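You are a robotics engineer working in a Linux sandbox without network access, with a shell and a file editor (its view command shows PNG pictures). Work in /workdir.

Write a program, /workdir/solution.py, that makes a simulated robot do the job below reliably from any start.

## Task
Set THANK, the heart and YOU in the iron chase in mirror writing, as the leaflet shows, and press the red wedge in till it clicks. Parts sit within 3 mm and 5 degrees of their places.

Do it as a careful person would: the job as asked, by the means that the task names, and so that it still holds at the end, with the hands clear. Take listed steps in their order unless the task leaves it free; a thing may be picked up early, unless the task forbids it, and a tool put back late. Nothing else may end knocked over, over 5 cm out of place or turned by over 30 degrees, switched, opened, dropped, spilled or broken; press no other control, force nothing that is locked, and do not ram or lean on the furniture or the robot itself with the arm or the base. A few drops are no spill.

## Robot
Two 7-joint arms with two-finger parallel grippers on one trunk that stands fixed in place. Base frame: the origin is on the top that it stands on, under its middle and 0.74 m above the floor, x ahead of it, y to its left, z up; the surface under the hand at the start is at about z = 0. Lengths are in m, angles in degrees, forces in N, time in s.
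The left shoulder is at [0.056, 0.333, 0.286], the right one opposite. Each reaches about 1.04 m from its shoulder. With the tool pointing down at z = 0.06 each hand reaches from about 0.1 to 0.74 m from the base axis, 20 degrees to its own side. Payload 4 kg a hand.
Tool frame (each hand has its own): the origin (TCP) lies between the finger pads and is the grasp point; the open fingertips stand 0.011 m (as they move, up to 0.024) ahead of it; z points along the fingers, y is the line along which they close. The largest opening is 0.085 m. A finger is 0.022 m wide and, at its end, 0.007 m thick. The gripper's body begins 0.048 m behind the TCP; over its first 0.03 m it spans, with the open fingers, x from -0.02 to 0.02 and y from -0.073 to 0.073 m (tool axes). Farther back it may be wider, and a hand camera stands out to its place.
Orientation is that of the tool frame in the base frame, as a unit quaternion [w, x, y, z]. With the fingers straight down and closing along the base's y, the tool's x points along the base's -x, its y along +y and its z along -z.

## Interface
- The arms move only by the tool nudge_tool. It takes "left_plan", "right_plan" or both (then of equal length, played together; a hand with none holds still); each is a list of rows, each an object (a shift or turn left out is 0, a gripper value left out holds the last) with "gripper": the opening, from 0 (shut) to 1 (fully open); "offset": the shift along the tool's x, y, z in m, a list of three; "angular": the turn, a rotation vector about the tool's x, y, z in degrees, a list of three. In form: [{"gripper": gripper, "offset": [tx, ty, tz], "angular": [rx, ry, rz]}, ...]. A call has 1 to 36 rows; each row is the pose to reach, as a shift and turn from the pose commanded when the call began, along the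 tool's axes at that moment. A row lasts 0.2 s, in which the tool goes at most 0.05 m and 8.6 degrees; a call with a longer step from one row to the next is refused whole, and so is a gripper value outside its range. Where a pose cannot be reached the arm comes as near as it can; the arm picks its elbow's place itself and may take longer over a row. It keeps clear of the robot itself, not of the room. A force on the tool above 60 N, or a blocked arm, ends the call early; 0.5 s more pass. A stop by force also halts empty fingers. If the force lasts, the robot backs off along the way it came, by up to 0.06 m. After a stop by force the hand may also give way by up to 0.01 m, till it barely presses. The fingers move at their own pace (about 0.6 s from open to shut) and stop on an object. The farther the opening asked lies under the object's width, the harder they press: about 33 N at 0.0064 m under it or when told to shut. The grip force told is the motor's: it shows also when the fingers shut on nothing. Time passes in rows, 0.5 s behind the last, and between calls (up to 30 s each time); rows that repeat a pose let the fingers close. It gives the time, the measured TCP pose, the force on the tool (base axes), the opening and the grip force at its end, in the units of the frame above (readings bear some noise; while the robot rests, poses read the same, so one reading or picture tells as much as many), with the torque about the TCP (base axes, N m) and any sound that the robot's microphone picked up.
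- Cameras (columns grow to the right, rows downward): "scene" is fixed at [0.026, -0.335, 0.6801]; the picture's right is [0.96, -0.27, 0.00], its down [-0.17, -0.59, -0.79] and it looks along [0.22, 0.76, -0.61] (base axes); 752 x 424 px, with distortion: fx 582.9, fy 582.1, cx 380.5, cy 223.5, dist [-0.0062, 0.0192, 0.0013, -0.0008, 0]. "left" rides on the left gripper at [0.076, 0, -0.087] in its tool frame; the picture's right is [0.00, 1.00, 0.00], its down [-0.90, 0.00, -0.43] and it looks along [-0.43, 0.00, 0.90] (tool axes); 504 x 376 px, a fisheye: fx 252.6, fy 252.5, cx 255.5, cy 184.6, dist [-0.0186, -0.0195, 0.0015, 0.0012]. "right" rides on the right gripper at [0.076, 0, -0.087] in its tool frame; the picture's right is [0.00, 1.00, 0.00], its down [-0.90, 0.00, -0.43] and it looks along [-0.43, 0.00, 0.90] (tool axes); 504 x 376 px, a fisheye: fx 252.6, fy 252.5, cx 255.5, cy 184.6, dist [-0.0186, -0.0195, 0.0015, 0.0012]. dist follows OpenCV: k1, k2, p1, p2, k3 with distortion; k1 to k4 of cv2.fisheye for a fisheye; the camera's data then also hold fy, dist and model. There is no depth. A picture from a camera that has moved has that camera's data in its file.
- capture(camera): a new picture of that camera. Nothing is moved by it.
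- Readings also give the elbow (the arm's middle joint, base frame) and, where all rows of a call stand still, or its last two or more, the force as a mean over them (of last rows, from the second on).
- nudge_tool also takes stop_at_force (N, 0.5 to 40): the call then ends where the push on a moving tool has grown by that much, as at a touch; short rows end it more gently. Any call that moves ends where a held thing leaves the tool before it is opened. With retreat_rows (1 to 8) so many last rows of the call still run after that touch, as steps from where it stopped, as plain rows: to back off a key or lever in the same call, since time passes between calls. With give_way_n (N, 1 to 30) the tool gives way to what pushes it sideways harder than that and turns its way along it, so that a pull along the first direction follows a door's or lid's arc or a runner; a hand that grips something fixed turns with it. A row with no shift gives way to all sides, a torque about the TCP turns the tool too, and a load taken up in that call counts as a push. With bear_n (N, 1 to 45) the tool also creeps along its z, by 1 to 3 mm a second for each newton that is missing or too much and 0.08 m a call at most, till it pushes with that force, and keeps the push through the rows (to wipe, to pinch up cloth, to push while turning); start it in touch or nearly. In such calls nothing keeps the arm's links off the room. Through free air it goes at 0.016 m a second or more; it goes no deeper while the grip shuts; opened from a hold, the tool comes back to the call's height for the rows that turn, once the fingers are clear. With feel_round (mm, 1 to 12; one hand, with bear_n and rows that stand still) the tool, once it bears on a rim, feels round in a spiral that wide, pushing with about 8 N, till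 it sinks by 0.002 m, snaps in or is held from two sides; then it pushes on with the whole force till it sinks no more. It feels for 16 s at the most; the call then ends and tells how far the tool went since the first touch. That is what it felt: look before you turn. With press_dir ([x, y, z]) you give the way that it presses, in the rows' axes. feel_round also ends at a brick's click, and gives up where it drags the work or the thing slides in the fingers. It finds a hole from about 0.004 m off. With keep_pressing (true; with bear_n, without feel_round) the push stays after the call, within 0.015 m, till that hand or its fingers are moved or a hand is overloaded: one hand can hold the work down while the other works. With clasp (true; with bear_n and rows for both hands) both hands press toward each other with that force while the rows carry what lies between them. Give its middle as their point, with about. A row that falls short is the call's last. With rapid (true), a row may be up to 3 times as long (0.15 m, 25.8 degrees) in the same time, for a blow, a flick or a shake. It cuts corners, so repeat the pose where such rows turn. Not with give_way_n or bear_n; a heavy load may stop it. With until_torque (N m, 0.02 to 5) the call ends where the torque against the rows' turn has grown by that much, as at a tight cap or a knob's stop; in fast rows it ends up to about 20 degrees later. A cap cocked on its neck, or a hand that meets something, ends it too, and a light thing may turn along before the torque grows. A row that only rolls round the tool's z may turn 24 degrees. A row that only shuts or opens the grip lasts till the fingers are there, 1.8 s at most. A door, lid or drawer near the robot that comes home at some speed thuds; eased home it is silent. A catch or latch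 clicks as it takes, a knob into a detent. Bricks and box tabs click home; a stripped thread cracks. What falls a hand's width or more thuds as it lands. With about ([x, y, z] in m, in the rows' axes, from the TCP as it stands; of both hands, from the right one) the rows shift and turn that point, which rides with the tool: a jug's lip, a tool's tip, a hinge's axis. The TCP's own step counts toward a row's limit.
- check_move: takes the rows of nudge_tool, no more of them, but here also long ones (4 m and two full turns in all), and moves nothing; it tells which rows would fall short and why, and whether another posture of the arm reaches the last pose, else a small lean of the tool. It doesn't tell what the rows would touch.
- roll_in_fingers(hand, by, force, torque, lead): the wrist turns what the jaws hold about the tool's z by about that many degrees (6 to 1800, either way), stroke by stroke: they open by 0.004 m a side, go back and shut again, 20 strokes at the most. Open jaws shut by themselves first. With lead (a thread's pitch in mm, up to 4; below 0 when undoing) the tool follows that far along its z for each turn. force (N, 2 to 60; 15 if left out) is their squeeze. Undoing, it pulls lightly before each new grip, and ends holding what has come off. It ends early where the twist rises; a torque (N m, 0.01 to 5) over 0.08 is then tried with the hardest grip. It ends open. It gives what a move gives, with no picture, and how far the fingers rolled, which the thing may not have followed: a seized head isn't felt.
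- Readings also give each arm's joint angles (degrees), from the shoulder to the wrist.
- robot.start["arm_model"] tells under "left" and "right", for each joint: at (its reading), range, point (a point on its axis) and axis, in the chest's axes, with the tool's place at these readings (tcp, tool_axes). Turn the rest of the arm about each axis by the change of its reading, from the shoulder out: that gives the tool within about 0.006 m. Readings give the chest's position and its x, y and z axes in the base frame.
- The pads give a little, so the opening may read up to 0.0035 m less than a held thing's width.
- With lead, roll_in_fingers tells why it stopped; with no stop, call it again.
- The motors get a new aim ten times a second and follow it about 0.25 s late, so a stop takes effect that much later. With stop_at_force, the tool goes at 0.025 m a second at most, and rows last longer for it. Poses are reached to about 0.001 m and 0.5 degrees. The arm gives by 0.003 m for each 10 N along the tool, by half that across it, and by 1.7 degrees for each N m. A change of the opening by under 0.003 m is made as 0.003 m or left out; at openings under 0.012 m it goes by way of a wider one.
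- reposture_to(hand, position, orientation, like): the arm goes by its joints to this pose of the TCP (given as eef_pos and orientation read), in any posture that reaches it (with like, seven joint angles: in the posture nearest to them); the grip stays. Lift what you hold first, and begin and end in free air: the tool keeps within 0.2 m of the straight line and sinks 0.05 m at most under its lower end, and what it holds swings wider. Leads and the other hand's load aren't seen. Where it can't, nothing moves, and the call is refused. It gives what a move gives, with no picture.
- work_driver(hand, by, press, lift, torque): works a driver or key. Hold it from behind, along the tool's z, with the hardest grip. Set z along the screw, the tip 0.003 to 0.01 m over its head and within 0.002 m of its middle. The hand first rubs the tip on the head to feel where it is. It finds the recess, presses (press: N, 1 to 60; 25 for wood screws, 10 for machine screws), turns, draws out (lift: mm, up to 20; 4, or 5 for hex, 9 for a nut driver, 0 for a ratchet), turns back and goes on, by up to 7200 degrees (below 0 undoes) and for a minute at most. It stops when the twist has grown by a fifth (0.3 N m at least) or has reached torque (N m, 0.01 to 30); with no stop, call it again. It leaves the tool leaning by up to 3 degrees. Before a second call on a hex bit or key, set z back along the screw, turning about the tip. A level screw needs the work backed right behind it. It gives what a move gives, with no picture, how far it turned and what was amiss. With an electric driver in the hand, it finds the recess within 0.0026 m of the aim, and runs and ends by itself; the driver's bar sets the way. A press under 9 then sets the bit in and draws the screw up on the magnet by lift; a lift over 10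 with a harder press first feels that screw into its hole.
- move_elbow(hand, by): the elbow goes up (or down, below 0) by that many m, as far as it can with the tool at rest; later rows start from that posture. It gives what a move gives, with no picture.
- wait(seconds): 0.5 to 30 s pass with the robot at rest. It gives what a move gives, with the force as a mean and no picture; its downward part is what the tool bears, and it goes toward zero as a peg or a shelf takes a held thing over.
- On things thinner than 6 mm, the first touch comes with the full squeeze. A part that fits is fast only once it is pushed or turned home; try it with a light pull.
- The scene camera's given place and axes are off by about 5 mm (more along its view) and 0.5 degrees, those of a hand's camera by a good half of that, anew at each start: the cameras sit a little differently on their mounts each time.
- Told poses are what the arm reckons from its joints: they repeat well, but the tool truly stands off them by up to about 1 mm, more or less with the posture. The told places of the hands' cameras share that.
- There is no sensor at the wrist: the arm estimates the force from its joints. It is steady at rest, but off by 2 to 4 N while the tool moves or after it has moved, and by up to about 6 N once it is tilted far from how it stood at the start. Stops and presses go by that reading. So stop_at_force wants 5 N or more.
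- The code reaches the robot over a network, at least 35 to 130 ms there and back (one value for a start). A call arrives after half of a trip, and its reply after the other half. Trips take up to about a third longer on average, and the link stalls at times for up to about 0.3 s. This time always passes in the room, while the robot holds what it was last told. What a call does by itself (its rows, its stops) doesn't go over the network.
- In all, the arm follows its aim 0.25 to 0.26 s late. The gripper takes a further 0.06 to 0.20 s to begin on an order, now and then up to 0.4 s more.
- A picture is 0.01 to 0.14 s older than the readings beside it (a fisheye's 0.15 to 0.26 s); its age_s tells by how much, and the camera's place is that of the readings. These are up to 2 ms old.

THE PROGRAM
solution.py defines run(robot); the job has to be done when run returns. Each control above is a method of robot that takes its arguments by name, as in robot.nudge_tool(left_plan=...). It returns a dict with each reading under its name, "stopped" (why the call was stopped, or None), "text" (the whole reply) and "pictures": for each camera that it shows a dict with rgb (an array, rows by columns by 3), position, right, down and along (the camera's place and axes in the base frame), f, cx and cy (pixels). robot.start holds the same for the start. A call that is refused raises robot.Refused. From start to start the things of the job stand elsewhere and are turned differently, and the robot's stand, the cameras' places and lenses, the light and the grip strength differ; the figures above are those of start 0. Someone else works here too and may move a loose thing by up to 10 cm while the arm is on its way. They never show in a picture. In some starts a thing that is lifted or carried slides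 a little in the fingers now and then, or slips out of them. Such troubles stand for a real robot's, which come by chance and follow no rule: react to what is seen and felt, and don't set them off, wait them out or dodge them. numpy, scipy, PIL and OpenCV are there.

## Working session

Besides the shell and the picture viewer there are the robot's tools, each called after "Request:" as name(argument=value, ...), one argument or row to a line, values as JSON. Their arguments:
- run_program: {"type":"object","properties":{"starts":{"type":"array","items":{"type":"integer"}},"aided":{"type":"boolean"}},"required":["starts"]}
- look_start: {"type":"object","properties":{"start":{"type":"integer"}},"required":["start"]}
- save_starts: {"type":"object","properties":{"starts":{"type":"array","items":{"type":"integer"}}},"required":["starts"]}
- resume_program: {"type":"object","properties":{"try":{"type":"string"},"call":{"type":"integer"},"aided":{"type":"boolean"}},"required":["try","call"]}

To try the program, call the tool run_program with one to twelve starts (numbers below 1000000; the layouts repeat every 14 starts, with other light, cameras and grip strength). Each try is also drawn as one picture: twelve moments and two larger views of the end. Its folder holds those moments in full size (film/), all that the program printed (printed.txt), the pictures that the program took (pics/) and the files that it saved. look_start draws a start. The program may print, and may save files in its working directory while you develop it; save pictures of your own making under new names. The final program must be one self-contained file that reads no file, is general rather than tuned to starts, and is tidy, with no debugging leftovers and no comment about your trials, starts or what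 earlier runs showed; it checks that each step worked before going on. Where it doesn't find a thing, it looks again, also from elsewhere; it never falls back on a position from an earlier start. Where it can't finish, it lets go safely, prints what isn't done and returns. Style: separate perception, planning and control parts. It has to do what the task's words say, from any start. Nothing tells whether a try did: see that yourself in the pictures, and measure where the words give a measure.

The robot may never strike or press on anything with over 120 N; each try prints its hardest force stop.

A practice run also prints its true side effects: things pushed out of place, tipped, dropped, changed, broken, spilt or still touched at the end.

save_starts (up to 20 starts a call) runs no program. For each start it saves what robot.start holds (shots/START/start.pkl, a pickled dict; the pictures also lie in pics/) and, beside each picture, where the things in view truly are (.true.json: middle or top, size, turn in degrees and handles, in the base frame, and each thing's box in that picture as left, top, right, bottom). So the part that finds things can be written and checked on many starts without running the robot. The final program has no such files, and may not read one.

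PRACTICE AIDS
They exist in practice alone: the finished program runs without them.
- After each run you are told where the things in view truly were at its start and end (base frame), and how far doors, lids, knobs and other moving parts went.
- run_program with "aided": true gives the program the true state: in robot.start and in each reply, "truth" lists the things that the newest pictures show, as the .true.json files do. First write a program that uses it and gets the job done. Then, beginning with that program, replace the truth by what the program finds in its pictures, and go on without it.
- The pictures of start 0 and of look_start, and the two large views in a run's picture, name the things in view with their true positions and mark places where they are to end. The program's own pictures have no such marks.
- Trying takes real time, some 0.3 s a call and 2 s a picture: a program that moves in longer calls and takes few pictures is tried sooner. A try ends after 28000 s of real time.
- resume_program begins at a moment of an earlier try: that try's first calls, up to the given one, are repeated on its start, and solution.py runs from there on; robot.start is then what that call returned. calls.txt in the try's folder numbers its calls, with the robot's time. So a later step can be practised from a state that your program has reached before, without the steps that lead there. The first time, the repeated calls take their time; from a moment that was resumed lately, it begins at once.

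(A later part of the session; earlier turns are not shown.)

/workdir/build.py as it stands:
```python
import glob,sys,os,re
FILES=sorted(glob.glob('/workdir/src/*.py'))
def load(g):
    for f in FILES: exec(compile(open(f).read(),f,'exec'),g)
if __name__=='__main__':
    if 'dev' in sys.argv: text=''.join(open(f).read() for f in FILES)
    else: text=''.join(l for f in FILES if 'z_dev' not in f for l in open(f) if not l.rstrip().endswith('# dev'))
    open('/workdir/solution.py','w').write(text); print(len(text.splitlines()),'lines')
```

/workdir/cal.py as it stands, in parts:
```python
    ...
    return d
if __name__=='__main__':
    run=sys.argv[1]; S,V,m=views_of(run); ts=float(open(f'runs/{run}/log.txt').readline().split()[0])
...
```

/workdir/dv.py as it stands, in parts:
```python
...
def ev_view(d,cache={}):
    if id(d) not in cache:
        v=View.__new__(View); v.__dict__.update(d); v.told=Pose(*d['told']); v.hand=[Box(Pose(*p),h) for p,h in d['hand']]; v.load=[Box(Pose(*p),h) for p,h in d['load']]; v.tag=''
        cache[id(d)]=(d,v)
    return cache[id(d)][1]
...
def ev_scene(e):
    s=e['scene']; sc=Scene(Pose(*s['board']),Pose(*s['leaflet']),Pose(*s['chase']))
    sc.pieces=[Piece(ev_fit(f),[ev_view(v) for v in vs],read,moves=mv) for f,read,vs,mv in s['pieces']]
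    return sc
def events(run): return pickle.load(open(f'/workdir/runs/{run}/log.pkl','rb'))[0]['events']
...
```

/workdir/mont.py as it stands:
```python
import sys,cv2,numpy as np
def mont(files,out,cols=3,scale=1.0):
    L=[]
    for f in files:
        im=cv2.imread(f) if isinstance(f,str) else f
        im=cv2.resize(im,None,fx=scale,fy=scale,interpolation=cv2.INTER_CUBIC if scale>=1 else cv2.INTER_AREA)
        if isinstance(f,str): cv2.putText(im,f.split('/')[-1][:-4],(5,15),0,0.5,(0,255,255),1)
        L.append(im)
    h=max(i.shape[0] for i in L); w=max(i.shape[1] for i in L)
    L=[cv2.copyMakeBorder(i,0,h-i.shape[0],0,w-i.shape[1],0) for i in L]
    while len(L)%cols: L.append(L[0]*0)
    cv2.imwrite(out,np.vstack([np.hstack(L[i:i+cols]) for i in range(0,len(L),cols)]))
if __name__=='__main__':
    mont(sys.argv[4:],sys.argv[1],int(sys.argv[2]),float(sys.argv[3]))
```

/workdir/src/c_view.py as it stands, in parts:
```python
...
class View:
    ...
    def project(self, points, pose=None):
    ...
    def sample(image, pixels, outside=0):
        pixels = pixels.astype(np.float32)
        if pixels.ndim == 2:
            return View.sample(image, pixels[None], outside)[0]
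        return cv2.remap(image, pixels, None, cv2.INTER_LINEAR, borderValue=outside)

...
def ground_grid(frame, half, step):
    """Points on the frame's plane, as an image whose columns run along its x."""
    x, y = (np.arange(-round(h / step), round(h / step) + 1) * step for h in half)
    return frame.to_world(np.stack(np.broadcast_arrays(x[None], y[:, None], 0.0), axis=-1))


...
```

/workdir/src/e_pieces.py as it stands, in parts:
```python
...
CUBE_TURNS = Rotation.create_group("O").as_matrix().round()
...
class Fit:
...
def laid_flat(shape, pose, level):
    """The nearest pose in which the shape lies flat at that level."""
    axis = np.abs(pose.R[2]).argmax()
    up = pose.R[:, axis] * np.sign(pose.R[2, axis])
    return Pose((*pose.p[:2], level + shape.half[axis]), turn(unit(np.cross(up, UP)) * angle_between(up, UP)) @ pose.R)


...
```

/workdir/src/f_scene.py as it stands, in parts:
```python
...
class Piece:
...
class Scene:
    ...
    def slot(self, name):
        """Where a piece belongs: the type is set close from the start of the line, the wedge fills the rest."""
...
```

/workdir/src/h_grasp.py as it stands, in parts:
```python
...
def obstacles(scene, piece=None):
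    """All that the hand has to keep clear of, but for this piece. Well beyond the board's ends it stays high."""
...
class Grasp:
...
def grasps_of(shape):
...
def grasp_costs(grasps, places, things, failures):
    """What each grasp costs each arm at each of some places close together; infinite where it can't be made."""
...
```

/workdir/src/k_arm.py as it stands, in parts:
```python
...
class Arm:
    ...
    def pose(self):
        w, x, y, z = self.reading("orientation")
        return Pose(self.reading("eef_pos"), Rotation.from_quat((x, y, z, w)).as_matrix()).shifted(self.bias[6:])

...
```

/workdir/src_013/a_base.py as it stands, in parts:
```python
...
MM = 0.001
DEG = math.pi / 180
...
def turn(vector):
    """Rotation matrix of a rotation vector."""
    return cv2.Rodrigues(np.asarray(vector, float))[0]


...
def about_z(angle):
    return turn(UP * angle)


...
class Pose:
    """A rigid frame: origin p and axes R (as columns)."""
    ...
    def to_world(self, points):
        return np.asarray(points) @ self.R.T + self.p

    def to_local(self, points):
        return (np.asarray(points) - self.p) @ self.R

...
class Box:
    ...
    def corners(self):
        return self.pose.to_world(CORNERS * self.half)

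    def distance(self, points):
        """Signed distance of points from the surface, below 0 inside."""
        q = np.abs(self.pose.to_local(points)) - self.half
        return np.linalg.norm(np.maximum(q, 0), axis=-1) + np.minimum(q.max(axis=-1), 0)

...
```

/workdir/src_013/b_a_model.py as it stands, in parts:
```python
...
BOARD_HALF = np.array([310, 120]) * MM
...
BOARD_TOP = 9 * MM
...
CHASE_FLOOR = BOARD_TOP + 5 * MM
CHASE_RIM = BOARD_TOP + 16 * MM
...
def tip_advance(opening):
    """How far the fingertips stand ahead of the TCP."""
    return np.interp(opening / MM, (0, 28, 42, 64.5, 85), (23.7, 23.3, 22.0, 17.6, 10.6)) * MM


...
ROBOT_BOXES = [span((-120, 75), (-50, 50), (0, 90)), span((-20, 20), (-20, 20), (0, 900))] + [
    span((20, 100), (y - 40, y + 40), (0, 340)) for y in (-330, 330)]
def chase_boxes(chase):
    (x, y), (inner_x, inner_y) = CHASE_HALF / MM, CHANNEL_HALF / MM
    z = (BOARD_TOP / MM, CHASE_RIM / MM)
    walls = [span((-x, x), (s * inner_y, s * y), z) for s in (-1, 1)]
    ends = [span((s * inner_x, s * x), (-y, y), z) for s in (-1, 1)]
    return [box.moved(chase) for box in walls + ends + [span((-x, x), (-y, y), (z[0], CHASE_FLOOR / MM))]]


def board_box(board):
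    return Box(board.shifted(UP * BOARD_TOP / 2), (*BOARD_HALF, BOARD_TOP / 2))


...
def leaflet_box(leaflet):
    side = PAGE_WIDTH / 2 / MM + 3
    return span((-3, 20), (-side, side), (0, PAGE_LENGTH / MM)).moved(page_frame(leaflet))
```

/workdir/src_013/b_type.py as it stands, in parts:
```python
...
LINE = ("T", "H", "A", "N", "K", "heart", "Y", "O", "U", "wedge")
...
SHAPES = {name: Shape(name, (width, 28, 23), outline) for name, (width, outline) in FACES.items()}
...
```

```bash
cd /workdir; export OMP_NUM_THREADS=1 OPENBLAS_NUM_THREADS=1; sed -n 221,234p runs/015_start46/log.txt | cut -c1-170; python3 peek.py 015_start46,604,770,255,398,28,30; cat src/e_pieces.py
```

```text
619 on wedge: err[0.6, 0.9, 2.2] a0.4 F[0.1, 1.1, 0.4] [] 
621 pressed: err[0.9, 2.6, 0.5] a0.7 F[0.0, -7.3, 19.3] [20.0] snap
629 chase: d[-0.3, 0.2, 0.0] r[0.0, 0.0, -0.2] share0.69
629 identify: T[255.0, 202.0, 26.0] up[0.0, -0.0, 1.0] y-90 L14 n1 miss0.02 rival Y 7.05
629 identify: H[255.0, 222.0, 26.0] up[0.0, -0.0, 1.0] y-90 L14 n1 miss0.02 rival N 2.84
629 identify: A[254.0, 244.0, 26.0] up[0.0, -0.0, 1.0] y-90 L14 n2 miss0.02 rival Y 3.43
629 identify: N[255.0, 267.0, 26.0] up[0.0, -0.0, 1.0] y-90 L14 n2 miss0.05 rival H 2.29
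629 identify: K[255.0, 288.0, 26.0] up[-0.0, -0.0, 1.0] y-90 L14 n2 miss0.02 rival E 4.91
629 identify: heart[255.0, 312.0, 26.0] up[-0.0, -0.0, 1.0] y-89 L14 n3 miss0.01 rival heart 2.00
629 identify: Y[255.0, 336.0, 26.0] up[0.0, -0.0, 1.0] y-90 L14 n2 miss0.04 rival T 2.32
629 identify: O[255.0, 358.0, 26.0] up[0.0, -0.0, 1.0] y-91 L14 n2 miss0.07 rival U 1.97
629 identify: U[255.0, 378.0, 26.0] up[0.0, -0.0, 1.0] y-90 L14 n2 miss0.06 rival O 2.55
629 identify: wedge[255.0, 400.0, 23.0] up[1.0, -0.0, 0.0] y104 L14 n2 miss0.01 rival wedge 1.16
629 line: T[-0.4, -0.1] H[0.2, -0.2] A[0.7, -0.4] N[0.6, -0.2] K[0.8, -0.2] heart[0.7, -0.4] Y[0.6, -0.3] O[0.1, -0.2] U[0.2, -0.3] wedge[-2.4, -0.1]


# ======================================================================================================
# Perception: the pieces, by drawing their shapes and comparing that with the pictures
# ======================================================================================================

PATCH_REACH, PATCH_STEP, OVERSAMPLING = 29 * MM, 1 * MM, 3
PATCH_SIZE = 2 * round(PATCH_REACH / PATCH_STEP) + 1
LAYERS = (255 * np.eye(4)).tolist()
DISC = cv2.getStructuringElement(cv2.MORPH_ELLIPSE, (9, 9))
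CUBE_TURNS = Rotation.create_group("O").as_matrix().round()
TURNS_BETWEEN = [about_z(yaw * DEG) for yaw in range(0, 360, 18) if yaw % 90]
FREE, FLAT = np.eye(6), np.eye(6)[[0, 1, 5]]
PROBE = np.array([0.6 * MM] * 3 + [2.5 * DEG] * 3)


class Surroundings:
    """What may hide a piece, what it may rest on, and what has a piece's colours without being it."""

    def __init__(self, board, chase, leaflet, others=()):
        self.board, self.chase, self.others = board, chase, list(others)
        self.supports = [board_box(board)] + chase_boxes(chase) + self.others
        self.marks = span((-110, -87), (-25, 25), (CHASE_FLOOR / MM, CHASE_RIM / MM)).moved(chase)
        self.solids = self.supports + ROBOT_BOXES + [leaflet_box(leaflet)]
        self.coloured = [box.grown(1.5 * MM) for box in self.others] + [leaflet_box(leaflet).grown(4 * MM)]

    def backdrops(self, eye, rays):
        """The rays that end on the bare mat, and those that end on the chase."""
        on_chase = Box(self.chase, (*CHASE_HALF, CHASE_RIM)).grown(2 * MM).hit(eye, rays) < np.inf
        return self.inside_mat(eye, rays, 3 * MM) & ~on_chase, on_chase

    def inside_mat(self, eye, rays, margin):
        on_top = self.board.to_local(eye + rays * ((BOARD_TOP - eye[2]) / np.minimum(rays[..., 2:], -1e-9)))
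        return (np.abs(on_top[..., :2]) < MAT_HALF - margin).all(axis=-1)

    def lookalikes(self, eye, rays):
        """For wood and for red, the rays that end on something else of that colour."""
        border = (self.supports[0].grown(1.5 * MM).hit(eye, rays) < np.inf) & ~self.inside_mat(eye, rays, 1.5 * MM)
        both = hidden(eye, eye + 10 * rays, self.coloured)
        return np.stack([both | border, both | (self.marks.hit(eye, rays) < np.inf)], axis=-1)

    def allows(self, fit):
        """Whether a piece could be there, neither sunk into something nor hanging in the air."""
        sunk = any(box.distance(fit.pose.p) < 5 * MM for box in self.supports + [TABLE])
        return not sunk and self.height_over(fit.pose.to_world(fit.shape.skin)) < 6 * MM

    def height_over(self, points):
        """How far these points could sink before the first of them rests on something."""
        sky, floor = points * (1, 1, 0) + UP, np.zeros(len(points))
        for box in self.supports:
            if box.distance(points[0]) < 45 * MM:
                floor = np.maximum(floor, 1 - Box(box.pose, box.half - (MM, MM, 0)).hit(sky, -UP))
        return (points[:, 2] - floor).min()

    def beyond_edges(self, point):
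        """For board and chase, how far the point lies outside its nearest edge, and which way that edge faces."""
        for frame, half in ((self.board, BOARD_HALF), (self.chase, CHASE_HALF)):
            local = frame.to_local(point)[:2]
            axis = (np.abs(local) - half).argmax()
            yield abs(local[axis]) - half[axis], frame.R[:, axis] * np.sign(local[axis])

    def levels(self, point):
        """The heights at which a piece near this point could lie flat."""
        (board, _), (chase, _) = self.beyond_edges(point)
        fixed = ((0, board > 0), (BOARD_TOP, board < 8 * MM and chase > 0), (CHASE_RIM, chase < 8 * MM),
                 (CHASE_FLOOR, chase < 0))
        return [level for level, possible in fixed if possible] + [
            box.corners()[:, 2].max() for box in self.others if np.linalg.norm((box.pose.p - point)[:2]) < 16 * MM]

    def leanings(self, point):
        """The directions in which a piece near this point could lean off an edge or off another piece."""
        (board, off_board), (chase, off_chase) = self.beyond_edges(point)
        across = self.chase.R[:, 1]
        ways = [off_board] * int(-12 * MM < board < 24 * MM) + [off_chase] * int(-12 * MM < chase < 24 * MM)
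        ways += [across, -across] * int(chase < -8 * MM)
        return ways + [unit((point - box.pose.p) * (1, 1, 0)) for box in self.others if box.distance(point) < 14 * MM]


class Patch:
    """What one view shows round one piece, as a pinhole camera aimed at it would see that. Three layers tell how
    warm each place is, whether it has a piece's colour and whether it is red. Anything may show where there is a
    lookalike behind; a fourth layer charges for such places, so that a fit gains nothing by uncovering them."""

    def __init__(self, view, near, surroundings):
        eye, centre = view.pose.p, near.pose.p
        along = unit(centre - eye)
        right = unit(np.cross(view.pose.R[:, 1], along))
        self.view, self.distance = view, np.linalg.norm(centre - eye)
        self.frame = Pose(eye, np.stack([right, np.cross(along, right), along], axis=1))
        points = ground_grid(Pose(centre, self.frame.R), (PATCH_REACH, PATCH_REACH), PATCH_STEP)
        pixels, rays = view.project(points), points - eye
        depth = near.hit(eye, rays)
        own = depth < np.inf
        covered = hidden(eye, eye + rays * np.where(own, depth, 0)[..., None], surroundings.solids)
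        usable = view.shows(eye + rays * np.where(own, depth, 1)[..., None], 2 * MM)
        usable &= cv2.dilate(np.uint8(covered), np.ones((3, 3))) == 0
        brightness, warm, wood, red, green, burnt = (view.sample(image, pixels) for image in (
            view.brightness, view.warm, view.wood, view.red, view.green, view.burnt))
        # Glare makes wood and iron alike pale, but leaves the mat green.
        pale = ramp(brightness, 105, 145) * np.maximum(1 - wood - red - green, 0)
        on_mat, on_chase = surroundings.backdrops(eye, rays)
        clear = usable * (1 - burnt * ~on_mat) * (1 - pale * on_chase)
        self.visible, self.worth = clear[own].mean(), min(1, 0.18 / self.distance)
        self.blur = math.hypot(self.distance / 200, 0.4 * MM) / PATCH_STEP
        lit, lookalike = ramp(brightness, 10, 40), surroundings.lookalikes(eye, rays)
        alike, sure = lookalike.any(axis=-1), warm[own & usable & (wood + red > 0.7)]
        scale = max(np.percentile(sure, 75), 8) if len(sure) > 40 else 30

        def layers(*images):
            return np.float32(np.stack(np.broadcast_arrays(*images), axis=-1)).reshape(-1, 4)

        self.seen = layers(warm / scale, wood + red + pale * on_mat, red, 0)
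        self.background = self.seen * layers(alike, alike, lookalike[..., 1], 0) + np.float32([0, 0, 0, 1])
        self.weight = layers(1 - burnt, 0.4 * lit, 0.4 * lit * (1 - burnt), 0.28 * own * alike) * layers(*[clear] * 4)
        self.weight *= self.worth

    def outline(self, points):
        """Places on the oversampled canvas, in sixteenths of a pixel."""
        q = self.frame.to_local(points)
        at = (q[..., :2] / q[..., 2:] * self.distance + PATCH_REACH) / PATCH_STEP
        return np.int32(((at + 0.5) * OVERSAMPLING - 0.5) * 16)

    def draw(self, shape, pose):
        """How much of each pixel is filled by the sides across x, y and z and by the raised face or the chamfers."""
        canvas = np.zeros((PATCH_SIZE * OVERSAMPLING, PATCH_SIZE * OVERSAMPLING, 4), np.uint8)
        eye, body = pose.to_local(self.frame.p), self.outline(pose.to_world(shape.body))
        sides = [(cv2.convexHull(body[corners]), axis) for axis, sign, place, corners in shape.sides
                 if sign * (eye[axis] - place) > 0]
        extra = self.outline(pose.to_world(shape.face)) if shape.face.size else [cv2.convexHull(body)]
        extra = [(polygon, 3) for polygon in extra]
        for polygon, layer in sides + extra if shape.face.size and eye[2] > shape.half[2] - RELIEF else extra + sides:
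            cv2.fillPoly(canvas, [polygon], LAYERS[layer], shift=4)
        drawn = cv2.resize(canvas, (PATCH_SIZE, PATCH_SIZE), interpolation=cv2.INTER_AREA) * np.float32(1 / 255)
        return cv2.GaussianBlur(drawn, (0, 0), self.blur).reshape(-1, 4)

    def errors(self, shape, pose, blur=0.0):
        """Drawn minus seen. Each side is given the light that suits it best; a black face has no warmth."""
        drawn = self.draw(shape, pose)
        errors = (1 - drawn @ np.ones((4, 1), np.float32)) * self.background - self.seen
        lit = drawn[:, :3 + int(shape.redness[3])]
        weighted = (lit * self.weight[:, :1]).T
        light = np.linalg.solve(weighted @ lit + 3 * np.eye(len(weighted)), 3 * 0.8 - weighted @ errors[:, 0])
        errors[:, 0] += lit @ np.float32(np.clip(light, 0.12, 1.6))
        errors[:, 1] += drawn @ np.float32([1, 1, 1, shape.redness[3]])
        errors[:, 1] += (1 - shape.redness[3]) * drawn[:, 3] * np.minimum(self.seen[:, 1], 0.6)
        errors[:, 2] += drawn @ shape.redness
        errors *= self.weight
        return (cv2.GaussianBlur(errors.reshape(PATCH_SIZE, -1, 4), (0, 0), blur) if blur else errors).ravel()

    def lacks(self, fit):
        """Whether enough of the place of this fit is in sight to tell that the piece isn't there."""
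        sides = self.draw(fit.shape, fit.pose)[:, :3].T * self.weight[:, 1] / (0.4 * self.worth)
        return sides.sum() > 150 and (sides @ self.seen[:, 1] < 0.3 * sides.sum(axis=1) + 8).all()


def patches_of(views, near, surroundings, count=4):
    """The best few views of a place, from as different directions as there are."""
    centre = near.pose.p
    patches = [Patch(view, near, surroundings) for view in views
               if np.linalg.norm(view.pose.p - centre) < 0.36 and view.shows(centre[None], -3 * MM)[0]]
    patches, chosen = [patch for patch in patches if patch.visible > 0.45], []

    def use(patch):
        apart = min([angle_between(patch.frame.R[:, 2], other.frame.R[:, 2]) for other in chosen] + [40 * DEG])
        return patch.visible / patch.distance ** 2 * (apart + 5 * DEG)

    while patches and len(chosen) < count:
        chosen.append(max(patches, key=use))
        patches.remove(chosen[-1])
    return chosen


@dataclass
class Fit:
    shape: Shape
    pose: Pose
    cost: float = math.inf
    level: float = None  # the height of what it lies flat on; None for a piece that leans

    @property
    def box(self):
        return Box(self.pose, self.shape.half)

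    @property
    def lean(self):
        """How far the piece is from lying flat on one of its sides."""
        return math.acos(min(1, np.abs(self.pose.R[2]).max()))

    @property
    def doubt(self):
        """The cost, raised for positions that are rare or have more ways to match by chance."""
        leaning = 1 if self.level is not None else 1.15 if self.lean > 9 * DEG else 1.6
        return self.cost * leaning * (1.15 if self.pose.R[2, 2] < -0.7 else 1)

    def twins(self):
        """The poses in which the piece looks just the same."""
        return [self.pose] + [self.pose * Pose.flat(0, 0, math.pi)] * (self.shape.name in SAME_TURNED_ROUND)

    def agrees_with(self, other):
        return self.shape is other.shape and any(pose.angle_to(other.pose) < 40 * DEG for pose in self.twins())


def mismatch(patches, shape, pose, blur=0.0):
    return np.concatenate([patch.errors(shape, pose, blur) for patch in patches])


def missed_share(patches, fit):
    """The errors of a fit as a share of all that there is to explain."""
    errors = mismatch(patches, fit.shape, fit.pose).reshape(-1, 4)
    seen = np.concatenate([patch.weight * (patch.seen - patch.background * (
        1 - patch.draw(fit.shape, fit.pose).sum(axis=1, keepdims=True))) for patch in patches])
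    return np.square(errors[:, :3]).sum() / (np.square(seen[:, :3]).sum() + 1)


def refine(patches, shape, pose, freedoms, surroundings=None, rounds=6, blur=0.0):
    """Moves a shape along the freedoms (shifts and turns in base axes) until it matches the patches best.
    With surroundings it is also held to rest on them."""

    def moved(pose, amounts):
        step = amounts @ freedoms * PROBE
        return Pose(pose.p + step[:3], turn(step[3:]) @ pose.R)

    def errors(pose):
        gap = surroundings.height_over(pose.to_world(shape.skin)) if surroundings else 0.0
        return np.r_[mismatch(patches, shape, pose, blur), np.clip(gap / MM, -6, 6)]

    now, probes = errors(pose), np.eye(len(freedoms))
    for _ in range(rounds):
        slope = np.stack([errors(moved(pose, probe)) - errors(moved(pose, -probe)) for probe in probes]) / 2
        step = -np.linalg.solve(slope @ slope.T + 0.05 * probes, slope @ now)
        step /= max(1, np.abs(step).max() / 4)
        tried = [(errors(moved(pose, k * step)), k) for k in (0.4, 1, 2)]
        after, k = min(tried, key=lambda result: result[0] @ result[0])
        if after @ after > 0.998 * (now @ now):
            break
        pose, now = moved(pose, k * step), after
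    return Fit(shape, pose, float(now @ now))


def laid_flat(shape, pose, level):
    """The nearest pose in which the shape lies flat at that level."""
    axis = np.abs(pose.R[2]).argmax()
    up = pose.R[:, axis] * np.sign(pose.R[2, axis])
    return Pose((*pose.p[:2], level + shape.half[axis]), turn(unit(np.cross(up, UP)) * angle_between(up, UP)) @ pose.R)


def fitted(patches, shape, pose, level, surroundings, **options):
    """A fit that lies flat at the level or, with none, leans as it likes."""
    if level is None:
        return refine(patches, shape, pose, FREE, surroundings, **options)
    return replace(refine(patches, shape, laid_flat(shape, pose, level), FLAT, **options), level=level)


def rough_fits(patches, centre, surroundings):
    """Fits of a plain block that fills the same outlines: one for each level and one for each way of leaning."""
    filled = [copy.copy(patch) for patch in patches]
    for patch in filled:
        solid = cv2.morphologyEx(patch.seen.reshape(PATCH_SIZE, -1, 4), cv2.MORPH_CLOSE, DISC).reshape(-1, 4)
        patch.seen = solid * np.float32([1, 1, 0, 0])
        patch.background = np.maximum(patch.seen * (patch.background[:, 1:2] != 0), np.float32([0, 0, 0, 1]))
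    yaws, fits = [about_z(yaw * DEG) for yaw in (0, 30, 60)], []
    for level in surroundings.levels(centre):
        fits.append([fitted(filled, PLAIN_BLOCK, Pose(centre, R), level, surroundings, rounds=8, blur=1.5)
                     for R in yaws])
    for way in surroundings.leanings(centre):
        tip = turn(np.cross(UP, way) * 25 * DEG)
        freedoms = np.vstack([FREE[:3], np.r_[0, 0, 0, tip[:, 2]]])
        fits.append([refine(filled, PLAIN_BLOCK, Pose(centre, tip @ R), freedoms, surroundings, 8, 1.5) for R in yaws])
    return [min(tries, key=lambda fit: fit.cost) for tries in fits]


def best_round(patches, fit, turns, count, surroundings):
    """The best few fits of any shape that has the middle of this fit and is turned from it by one of the turns."""
    middle, guesses = fit.pose * Pose(fit.shape.middle), []
    for shape, R in itertools.product(SHAPES.values(), turns):
        pose = middle * Pose(R=R) * Pose(-shape.middle)
        guesses.append((shape, pose if fit.level is None else laid_flat(shape, pose, fit.level)))
    guesses.sort(key=lambda guess: np.square(mismatch(patches, *guess, 1.5)).sum())
    return [fitted(patches, *guess, fit.level, surroundings) for guess in guesses[:count]]


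def rivals(patches, fit, surroundings):
    """The best fits in the same place: several with the face the same way, one with it on each other side."""
    fits = best_round(patches, fit, [R for R in CUBE_TURNS if R[2, 2] == 1], 6, surroundings)
    for normal in np.vstack([np.eye(3)[:2], -np.eye(3)]):
        fits += best_round(patches, fit, [R for R in CUBE_TURNS if R[:, 2] @ normal == 1], 1, surroundings)
    return fits


def recognise(patches, centre, surroundings):
    """Fits of the likeliest shapes in their likeliest positions."""
    fits, roughs = [], rough_fits(patches, centre, surroundings)
    for rough in roughs:
        if rough.cost < 1.8 * min(other.cost for other in roughs):
            fits += best_round(patches, rough, list(CUBE_TURNS) + TURNS_BETWEEN, 5, surroundings)
    best = min(fits, key=lambda fit: fit.doubt)
    fits += [fitted(patches, best.shape, best.pose, level, surroundings)
             for level in surroundings.levels(best.pose.p) if level != best.level]
    return fits + rivals(patches, min(fits, key=lambda fit: fit.doubt), surroundings)


def piece_spots(views, surroundings):
    """Places on and round the board that have a piece's colours in all views and aren't explained otherwise."""
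    step = 3 * MM
    points = ground_grid(surroundings.board.shifted(UP * 17 * MM), BOARD_HALF + 0.12, step)
    votes, voters = np.zeros(points.shape[:2]), np.zeros(points.shape[:2])
    for view in views:
        eye, pixels = view.pose.p, view.project(points)
        colours = np.stack([view.sample(view.wood, pixels), view.sample(view.red, pixels)], axis=-1)
        explained = surroundings.lookalikes(eye, points - eye)
        weight = (view.shows(points) & ~hidden(eye, points, ROBOT_BOXES) & ~explained.all(axis=-1)) * ramp(
            -np.linalg.norm(points - eye, axis=-1), -0.4, -0.2)
        votes += weight * cv2.morphologyEx((colours * ~explained).max(axis=-1), cv2.MORPH_CLOSE, np.ones((3, 3)))
        voters += weight * ~explained[..., 0]
    score = cv2.GaussianBlur(votes, (0, 0), 1.7) / (cv2.GaussianBlur(voters, (0, 0), 1.7) + 0.15)
    peaks = (score == maximum_filter(score, 11, mode="constant", cval=1)) & (score > 0.42)
    return list(points[peaks][np.argsort(-score[peaks])])
```

View /workdir/v/peek.png

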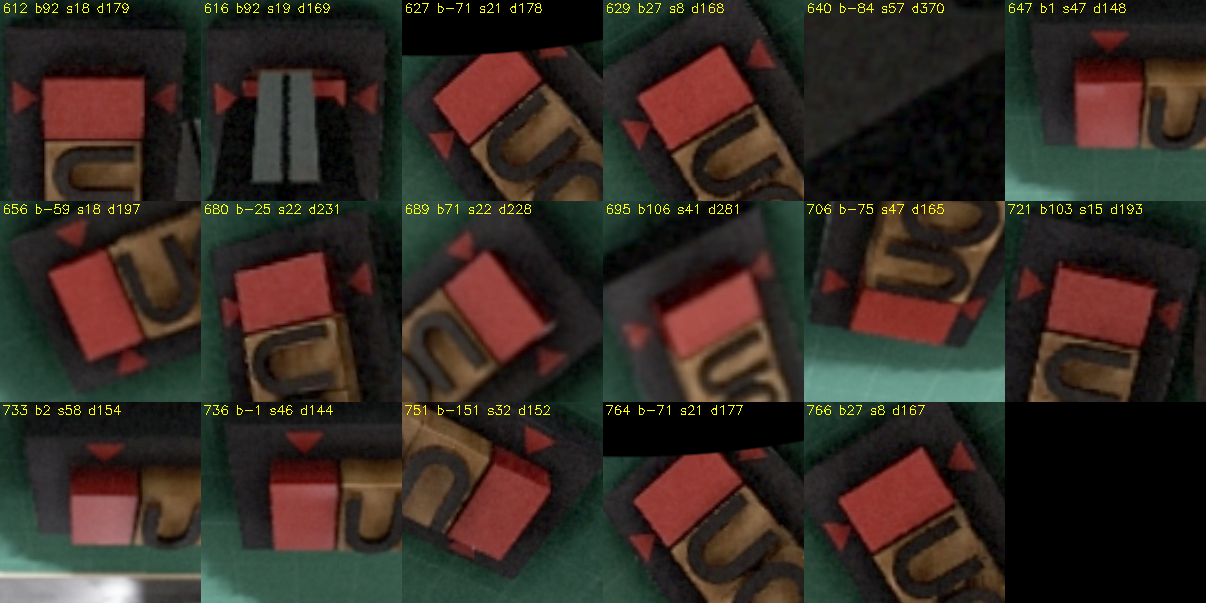

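```bash
cd /workdir; export OMP_NUM_THREADS=1 OPENBLAS_NUM_THREADS=1; cat > t5.py <<'E'
from peek import *
run=sys.argv[1]; ev=events(run); ims=[]
for e in ev:
    if e['kind']=='identify' and e['fit'][0] in('U','O','Y','wedge') and e['fit'][2] and abs(e['fit'][2]-CHASE_FLOOR)<1e-4 and e['t']<640:
        sc=ev_scene(e); v=ev_view(e['views'][0]); c=sc.chase*Pose((-0.098,0,CHASE_RIM))
        P=ground_grid(c,(0.035,0.035),0.00025); im=v.sample(v.rgb,v.project(P))[:,:,::-1]; im=np.uint8(255*(im/255.)**0.6).copy()
        for k in range(-30,31,10):
            cv2.line(im,(140+4*k,0),(140+4*k,6),(0,255,255)); cv2.line(im,(0,140+4*k),(6,140+4*k),(0,255,255))
        ims.append(im)
mont(ims[:8],'v/t.png',4)
E
python3 t5.py 015_start46
```

```text
(no output)
```

View /workdir/v/t.png

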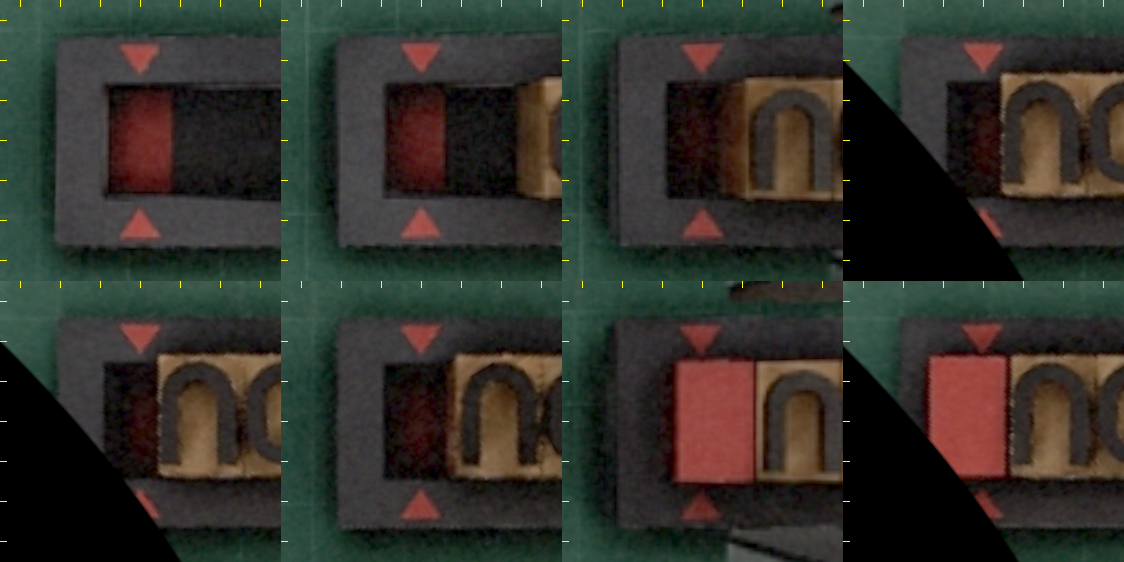

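```bash
cd /workdir; export OMP_NUM_THREADS=1 OPENBLAS_NUM_THREADS=1; cat > mc.py <<'E'
# feasibility of picking for random places
from dv import *
import __main__
ev=events('015_start48'); e=[e for e in ev if e['kind']=='identify'][0]; sc=ev_scene(e); sc.pieces=[]
rng=np.random.default_rng(0)
def sample(n,xr,yr):
    out=[]
    while len(out)<n:
        p=np.array([rng.uniform(*xr),rng.uniform(*yr),0]); sh=SHAPES[rng.choice(LINE)]
        R=about_z(rng.uniform(0,7))@(np.eye(3) if rng.random()<0.7 else CUBE_TURNS[rng.integers(24)])
        on=(np.abs(sc.board.to_local(p)[:2])<BOARD_HALF).all()
        f=Fit(sh,laid_flat(sh,Pose(p,R),BOARD_TOP*on),level=BOARD_TOP*on)
        sk=f.pose.to_world(sh.skin)
        if all(b.distance(sk).min()>1*MM for b in chase_boxes(sc.chase)[:4]+[leaflet_box(sc.leaflet)]+ROBOT_BOXES+([] if on else [board_box(sc.board)])) and chase_boxes(sc.chase)[4].distance(p)>0.02: out.append(f)
    return out
def feasible(f,grasps):
    pc=Piece(f,[]); sc.pieces=[pc]
    return np.isfinite(grasp_costs(grasps,[f.pose],obstacles(sc,pc),[])).any()
def fine(shape,step):
    def grasp(closing, approach, tip, cost, sets=False):
        width = 2 * abs(closing @ shape.half)
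        R = np.stack([np.cross(closing, approach), closing, approach], axis=1)
        return Grasp(Pose(tip - approach * tip_advance(width), R), width, cost, sets)
    grasps, axes = [], np.eye(3)
    for axis, sign, angle in itertools.product(range(3), (-1, 1), np.arange(0, 360, step) * DEG):
        approach = turn(axes[axis] * angle) @ axes[axis - 1]
        middle = shape.middle * (1 - axes[axis])
        grasps += [grasp(sign * axes[axis], approach, middle + reach * MM * approach, 0) for reach in (4,0,-3.5)]
    return grasps
FINE={n:fine(s,5) for n,s in SHAPES.items()}
if __name__=='__main__':
    F=sample(1500,(0.07,0.5),(-0.1,0.7)); im=np.full((900,600,3),255,np.uint8); cnt=np.zeros(4,int)
    px=lambda p:(int(p[0]*1000),int(750-p[1]*1000))
    for b in [board_box(sc.board),leaflet_box(sc.leaflet),*ROBOT_BOXES,*chase_boxes(sc.chase)]:
        cv2.polylines(im,[cv2.convexHull(np.int32([px(c) for c in b.corners()]))],True,(0,0,0))
    for f in F:
        k=0 if feasible(f,grasps_of(f.shape)) else 1 if feasible(f,FINE[f.shape.name]) else 2 if any(feasible(replace(f,pose=Pose(f.pose.p,about_z(a*DEG)@f.pose.R)),FINE[f.shape.name]) for a in (-15,15)) else 3
        cnt[k]+=1; cv2.circle(im,px(f.pose.p),3,[(0,180,0),(255,0,0),(0,200,255),(0,0,255)][k],-1)
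    print(cnt); cv2.imwrite('v/t.png',im)
E
time python3 mc.py
```

```text
[1370   11   30   89]
real	0m12.339s
user	0m12.273s
sys	0m0.060s
```

View /workdir/v/t.png

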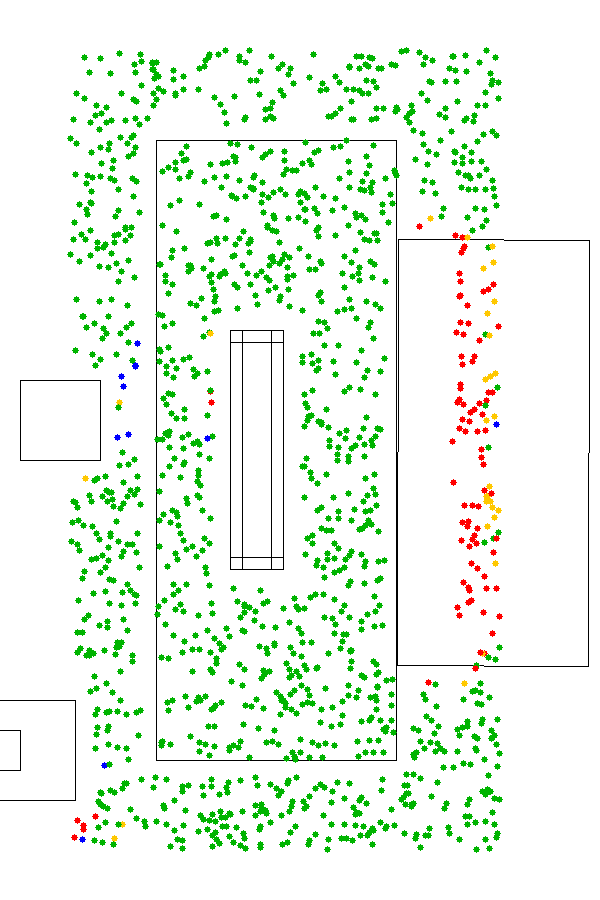

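```bash
cd /workdir; export OMP_NUM_THREADS=1 OPENBLAS_NUM_THREADS=1; cat > mc2.py <<'E'
from mc import *
import mc
def sample(n,xr,yr):
    out=[]
    while len(out)<n:
        p=np.array([rng.uniform(*xr),rng.uniform(*yr),0]); sh=SHAPES[rng.choice(LINE)]
        R=about_z(rng.uniform(0,7))@(np.eye(3) if rng.random()<0.5 else CUBE_TURNS[rng.integers(24)])
        on=(np.abs(sc.board.to_local(p)[:2])<BOARD_HALF).all()
        f=Fit(sh,laid_flat(sh,Pose(p,R),BOARD_TOP*on),level=BOARD_TOP*on)
        sk=f.pose.to_world(sh.skin)
        if all(b.distance(sk).min()>0.3*MM for b in chase_boxes(sc.chase)+[leaflet_box(sc.leaflet)]+ROBOT_BOXES+([] if on else [board_box(sc.board)])): out.append(f)
    return out
SET=[Piece(Fit(SHAPES[n],sc.slot(n),level=CHASE_FLOOR),[],True) for n in LINE[:5]]
def feasible(f,grasps):
    pc=Piece(f,[]); sc.pieces=[pc]+SET
    return np.isfinite(grasp_costs(grasps,[f.pose],obstacles(sc,pc),[])).any()
F=sample(1500,(0.11,0.395),(0.15,0.46)); K=2.5; im=np.full((900,900,3),255,np.uint8); cnt=np.zeros(4,int)
px=lambda p:(int((p[0]-0.07)*1000*K),int((0.48-p[1])*1000*K))
for b in [board_box(sc.board),leaflet_box(sc.leaflet),*ROBOT_BOXES,*chase_boxes(sc.chase)]:
    cv2.polylines(im,[cv2.convexHull(np.int32([px(c) for c in b.corners()]))],True,(0,0,0))
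for f in F:
    k=0 if feasible(f,grasps_of(f.shape)) else 1 if feasible(f,FINE[f.shape.name]) else 2 if any(feasible(replace(f,pose=Pose(f.pose.p,about_z(a*DEG)@f.pose.R)),FINE[f.shape.name]) for a in (-15,15)) else 3
    cnt[k]+=1; cv2.circle(im,px(f.pose.p),4,[(0,180,0),(255,0,0),(0,200,255),(0,0,255)][k],-1)
print(cnt); cv2.imwrite('v/t.png',im)
E
time python3 mc2.py
```

```text
[1438   39   21    2]
real	0m12.746s
user	0m12.711s
sys	0m0.032s
```

View /workdir/v/t.png

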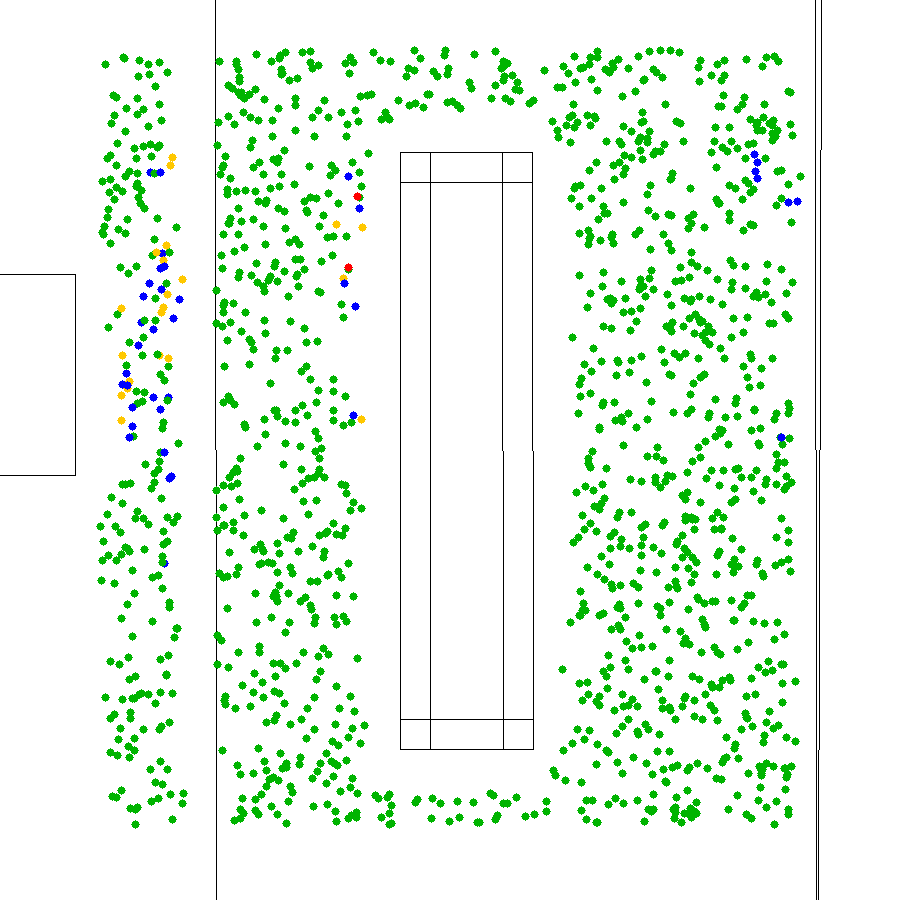

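```bash
cd /workdir; export OMP_NUM_THREADS=1 OPENBLAS_NUM_THREADS=1; grep -H "hold:" runs/015_*/log.txt | awk '{for(i=1;i<=NF;i++) if($i=="ratio" && $(i+1)<1.2) print}' | cut -c6-140; echo; grep -c hold: runs/015_*/log.txt; cat runs/015_*/printed.txt; grep -n -B6 -A8 "picked: A" runs/015_start47/log.txt | cut -c1-160 | head -70
```

```text
015_start43/log.txt:562 hold: N best[-0.0, -0.0, 4.0] ratio 1.15 firm 66
015_start44/log.txt:402 hold: E best[1.5, -0.0, 4.0] ratio 0.52 firm 85 SLID
015_start44/log.txt:542 hold: wedge best[-0.0, -0.0, 10.0] ratio 0.97 firm 81
015_start46/log.txt:297 hold: N best[1.5, -0.0, 2.0] ratio 1.11 firm 50
015_start46/log.txt:543 hold: O best[-0.0, -0.0, 4.0] ratio 1.05 firm 49
015_start46/log.txt:604 hold: wedge best[-3.0, 0.0, 12.0] ratio 0.93 firm 71
015_start47/log.txt:653 hold: U best[-1.5, -0.0, 8.0] ratio 0.77 firm 79
015_start47/log.txt:768 hold: wedge best[-6.0, 0.0, 6.0] ratio 1.04 firm 72
015_start50/log.txt:236 hold: H best[-4.5, 0.0, 12.0] ratio 1.03 firm 61
015_start53/log.txt:579 hold: wedge best[-3.0, -0.0, 12.0] ratio 0.97 firm 78

runs/015_start43/log.txt:18
runs/015_start44/log.txt:15
runs/015_start46/log.txt:17
runs/015_start47/log.txt:18
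runs/015_start48/log.txt:6
runs/015_start50/log.txt:18
runs/015_start52/log.txt:9
runs/015_start53/log.txt:14
Going on after a mishap: A slipped out of the fingers.
Going on after a mishap: O slipped out of the fingers.
The line is set and the wedge has clicked in.
The line is set and the wedge has clicked in.
The grasp of wedge missed.
The grasp of wedge missed.
The grasp of wedge missed.
The grasp of wedge missed.
The grasp of wedge missed.
The line is set and the wedge has clicked in.
The grasp of A missed.
Going on after a mishap: N slipped out of the fingers.
Going on after a mishap: U slipped out of the fingers.
The line is set and the wedge has clicked in.
Stopped because K wasn't found. Not done: K isn't set, heart isn't set, Y isn't set, O isn't set, U isn't set, wedge isn't set, the wedge hasn't clicked.
The line is set and the wedge has clicked in.
Stopped because Y can't be taken up. Not done: Y isn't set, O isn't set, U isn't set, wedge isn't set, the wedge hasn't clicked.
The grasp of N missed.
Going on after a mishap: K slipped out of the fingers.
Going on after a mishap: O slipped out of the fingers.
The line is set and the wedge has clicked in.
35-137 confirm: H d[0.0, -0.2, -0.0] r[-0.0, -0.0, -0.3] miss0.22 vis0.92
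36-137 identify: H[255.0, 223.0, 26.0] up[-0.0, -0.0, 1.0] y-90 L14 n1 miss0.22 rival U 1.44
37-137 action: --- A pieces w?hYST?KO?NEATH
38-137 step: A[368.0, 16.0, 20.0] up[0.0, 0.0, 1.0] y15 L9 right w28 tilt 18>18 to A[255.0, 245.0, 26.0] up[0.0, 0.0, 1.0] y-90 L14
39-142 confirm: A d[0.8, 0.3, 0.0] r[0.0, 0.0, 0.4] miss0.05 vis0.85
40-142 identify: A[368.0, 16.0, 20.0] up[0.0, 0.0, 1.0] y15 L9 n4 miss0.05 rival Y 1.89
41:148 picked: A err[-0.7, 0.3, 0.3] short0.4 w17.9
42-151 gone: A[368.0, 16.0, 20.0] up[0.0, 0.0, 1.0] y15 L9 0.17
43-151 identify: A[361.0, 81.0, 20.0] up[0.0, 0.0, 1.0] y8 L9 n1 miss0.02 rival Y 1.50
44-151 action: --- A pieces w?hYST?KO?NETHA
45-151 step: A[361.0, 81.0, 20.0] up[0.0, 0.0, 1.0] y8 L9 right w28 tilt 0>0 to A[255.0, 245.0, 26.0] up[0.0, 0.0, 1.0] y-90 L14
46-154 confirm: A d[0.6, -0.2, 0.0] r[0.0, 0.0, 0.2] miss0.03 vis0.95
47-154 identify: A[362.0, 81.0, 20.0] up[0.0, 0.0, 1.0] y8 L9 n2 miss0.03 rival Y 1.79
48:160 picked: A err[-0.3, 0.1, 0.9] short0.5 w28.0
49-165 hold: A best[-4.5, 0.0, 8.0] ratio 2.32 firm 48
50-165 chase: d[0.0, -0.2, 0.0] r[0.0, 0.0, -0.0] share0.94
51-169 over rim: err[0.1, -0.1, -1.1] a0.3 F[0.3, 1.9, -0.5] [] 
52-170 entry: err[0.8, -0.3, 0.8] a0.4 F[0.6, 0.3, 2.9] [0.0, 0.0025] 
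53-171 slid: err[0.5, 0.7, 0.7] a0.5 F[1.7, 1.9, 2.9] [] 
54-175 confirm: A d[-0.0, -0.9, -0.0] r[0.0, -0.0, 1.3] miss0.10 vis0.92
55-175 identify: A[255.0, 246.0, 26.0] up[-0.0, 0.0, 1.0] y-90 L14 n1 miss0.10 rival Y 1.84
56-175 action: --- N pieces w?hYST?KO?NETHA
```

```bash
cd /workdir; awk '$1>=340 && $1<=450' runs/015_start44/log.txt | cut -c1-170; grep -H "step: [SE]" runs/01[45]_*/log.txt | cut -c1-170
```

```text
340 picked: Y err[0.4, 0.0, 0.2] short0.4 w28.3
345 hold: Y best[-3.0, 0.0, 6.0] ratio 1.74 firm 65
345 chase: d[-0.1, 0.2, 0.0] r[0.0, 0.0, 0.2] share0.76
349 over rim: err[-0.3, -0.0, 0.1] a0.1 F[-0.7, 2.1, -0.7] [] 
350 entry: err[0.4, 0.1, 0.9] a0.2 F[1.8, 2.2, 0.8] [0.0, 0.0025] 
352 slid: err[0.5, 0.4, 0.6] a0.3 F[2.4, 3.4, -0.6] [] 
355 confirm: Y d[-0.7, -1.1, -0.0] r[-0.0, 0.0, -1.6] miss0.06 vis0.93
355 identify: Y[255.0, 337.0, 26.0] up[-0.0, 0.0, 1.0] y-91 L14 n1 miss0.06 rival T 1.74
355 action: --- O pieces T?SwEUTHANKhY
364 confirm: T d[0.0, 1.7, -0.4] r[-5.1, 0.0, 0.0] miss0.13 vis0.88
364 identify: O[136.0, 474.0, 12.0] up[0.0, 0.0, -1.0] y21 L0 n4 miss0.07 rival E 0.81
364 action: --- O pieces O?SwEUTHANKhY
364 action: --- O pieces O?SwEUTHANKhY
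370 step: O[136.0, 474.0, 12.0] up[0.0, 0.0, -1.0] y21 L0 left w20 tilt 30>30 to O[185.0, 480.0, 20.0] up[0.0, 0.0, -1.0] y30 L9
374 confirm: O d[-1.8, -2.5, 0.0] r[0.0, 0.0, -6.6] miss0.05 vis1.00
374 identify: E[133.0, 473.0, 12.0] up[-1.0, 0.0, -0.2] y9 LNone n4 miss0.05 rival E 1.00
374 action: --- O pieces E?SwEUTHANKhY
382 step: E[133.0, 473.0, 12.0] up[-1.0, 0.0, -0.2] y9 LNone left w28 tilt 20>30 to E[185.0, 480.0, 18.0] up[-1.0, 0.0, 0.0] y0 L9
386 confirm: E d[-0.1, 0.2, 0.8] r[1.2, -0.1, 0.2] miss0.07 vis0.98
386 identify: E[133.0, 473.0, 12.0] up[-1.0, 0.0, -0.2] y9 LNone n4 miss0.05 rival E 1.02
396 picked: E err[-0.1, 0.2, -0.1] short0.2 w28.0
402 hold: E best[1.5, -0.0, 4.0] ratio 0.52 firm 85 SLID
406 stopped: left [-0.2, -0.1, 7.8] F[0.5, 1.4, -0.1] stopped in row 10 (left hand): the force on the tool changed by as much as was asked; the commanded pose now l
406 touch: err[-0.2, -0.1, 5.8] a0.4 F[0.5, 1.4, -0.1] [] 
407 stopped: left [-0.2, -0.3, 6.7] F[0.1, 1.2, -0.6] stopped in row 2 (left hand): the force on the tool changed by as much as was asked; the commanded pose now li
407 touch: err[-0.2, -0.3, 4.7] a0.4 F[0.1, 1.2, -0.6] [] 
410 confirm: E d[-0.0, -1.2, 5.1] r[1.5, -0.0, 0.0] miss0.08 vis0.90
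410 identify: S[183.0, 481.0, 20.0] up[0.0, 0.0, -1.0] y120 L9 n1 miss0.06 rival T 1.02
410 action: --- O pieces SwEUTHANKhYS?
417 confirm: S d[-6.6, 2.4, 0.0] r[0.0, 0.0, -7.3] miss0.06 vis0.89
417 identify: Y[188.0, 476.0, 20.0] up[-1.0, 0.0, 0.0] y0 L9 n1 miss0.04 rival K 1.04
417 action: --- O pieces SwEUTHANKhYY?
419 confirm: Y d[0.0, 0.0, 0.0] r[0.0, 0.0, 0.0] miss0.07 vis0.89
419 identify: O[186.0, 479.0, 19.0] up[-1.0, 0.0, 0.0] y0 L9 n2 miss0.05 rival K 0.91
419 action: --- O pieces SwEUTHANKhYO?
426 step: O[186.0, 479.0, 19.0] up[-1.0, 0.0, 0.0] y0 L9 right w28 tilt 45>45 to O[186.0, 105.0, 20.0] up[0.0, 0.0, 1.0] y-150 L9
433 confirm: O d[0.0, -0.1, -0.2] r[0.1, 0.0, 0.0] miss0.02 vis1.00
433 identify: O[186.0, 479.0, 19.0] up[-1.0, 0.0, 0.0] y0 L9 n3 miss0.04 rival U 0.94
440 picked: O err[0.3, -0.3, 0.2] short0.9 w28.0
446 identify: heart[232.0, -182.0, 14.0] up[0.0, 1.0, 0.0] y-50 L0 n1 miss0.52 rival heart 1.02
446 hold: O best[-1.5, 0.0, 4.0] ratio 3.73 firm 28
runs/014_start49/log.txt:438 step: E[192.0, -53.0, 18.0] up[-1.0, 0.0, 0.0] y0 L9 none
runs/014_start49/log.txt:438 step: E[192.0, -53.0, 18.0] up[-1.0, 0.0, 0.0] y0 L9 none
runs/015_start44/log.txt:382 step: E[133.0, 473.0, 12.0] up[-1.0, 0.0, -0.2] y9 LNone left w28 tilt 20>30 to E[185.0, 480.0, 18.0] up[-1.0, 0.0, 0.0] y0 L9
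runs/015_start48/log.txt:348 step: E[134.0, 379.0, 8.0] up[1.0, 0.0, 0.0] y0 L0 none
```

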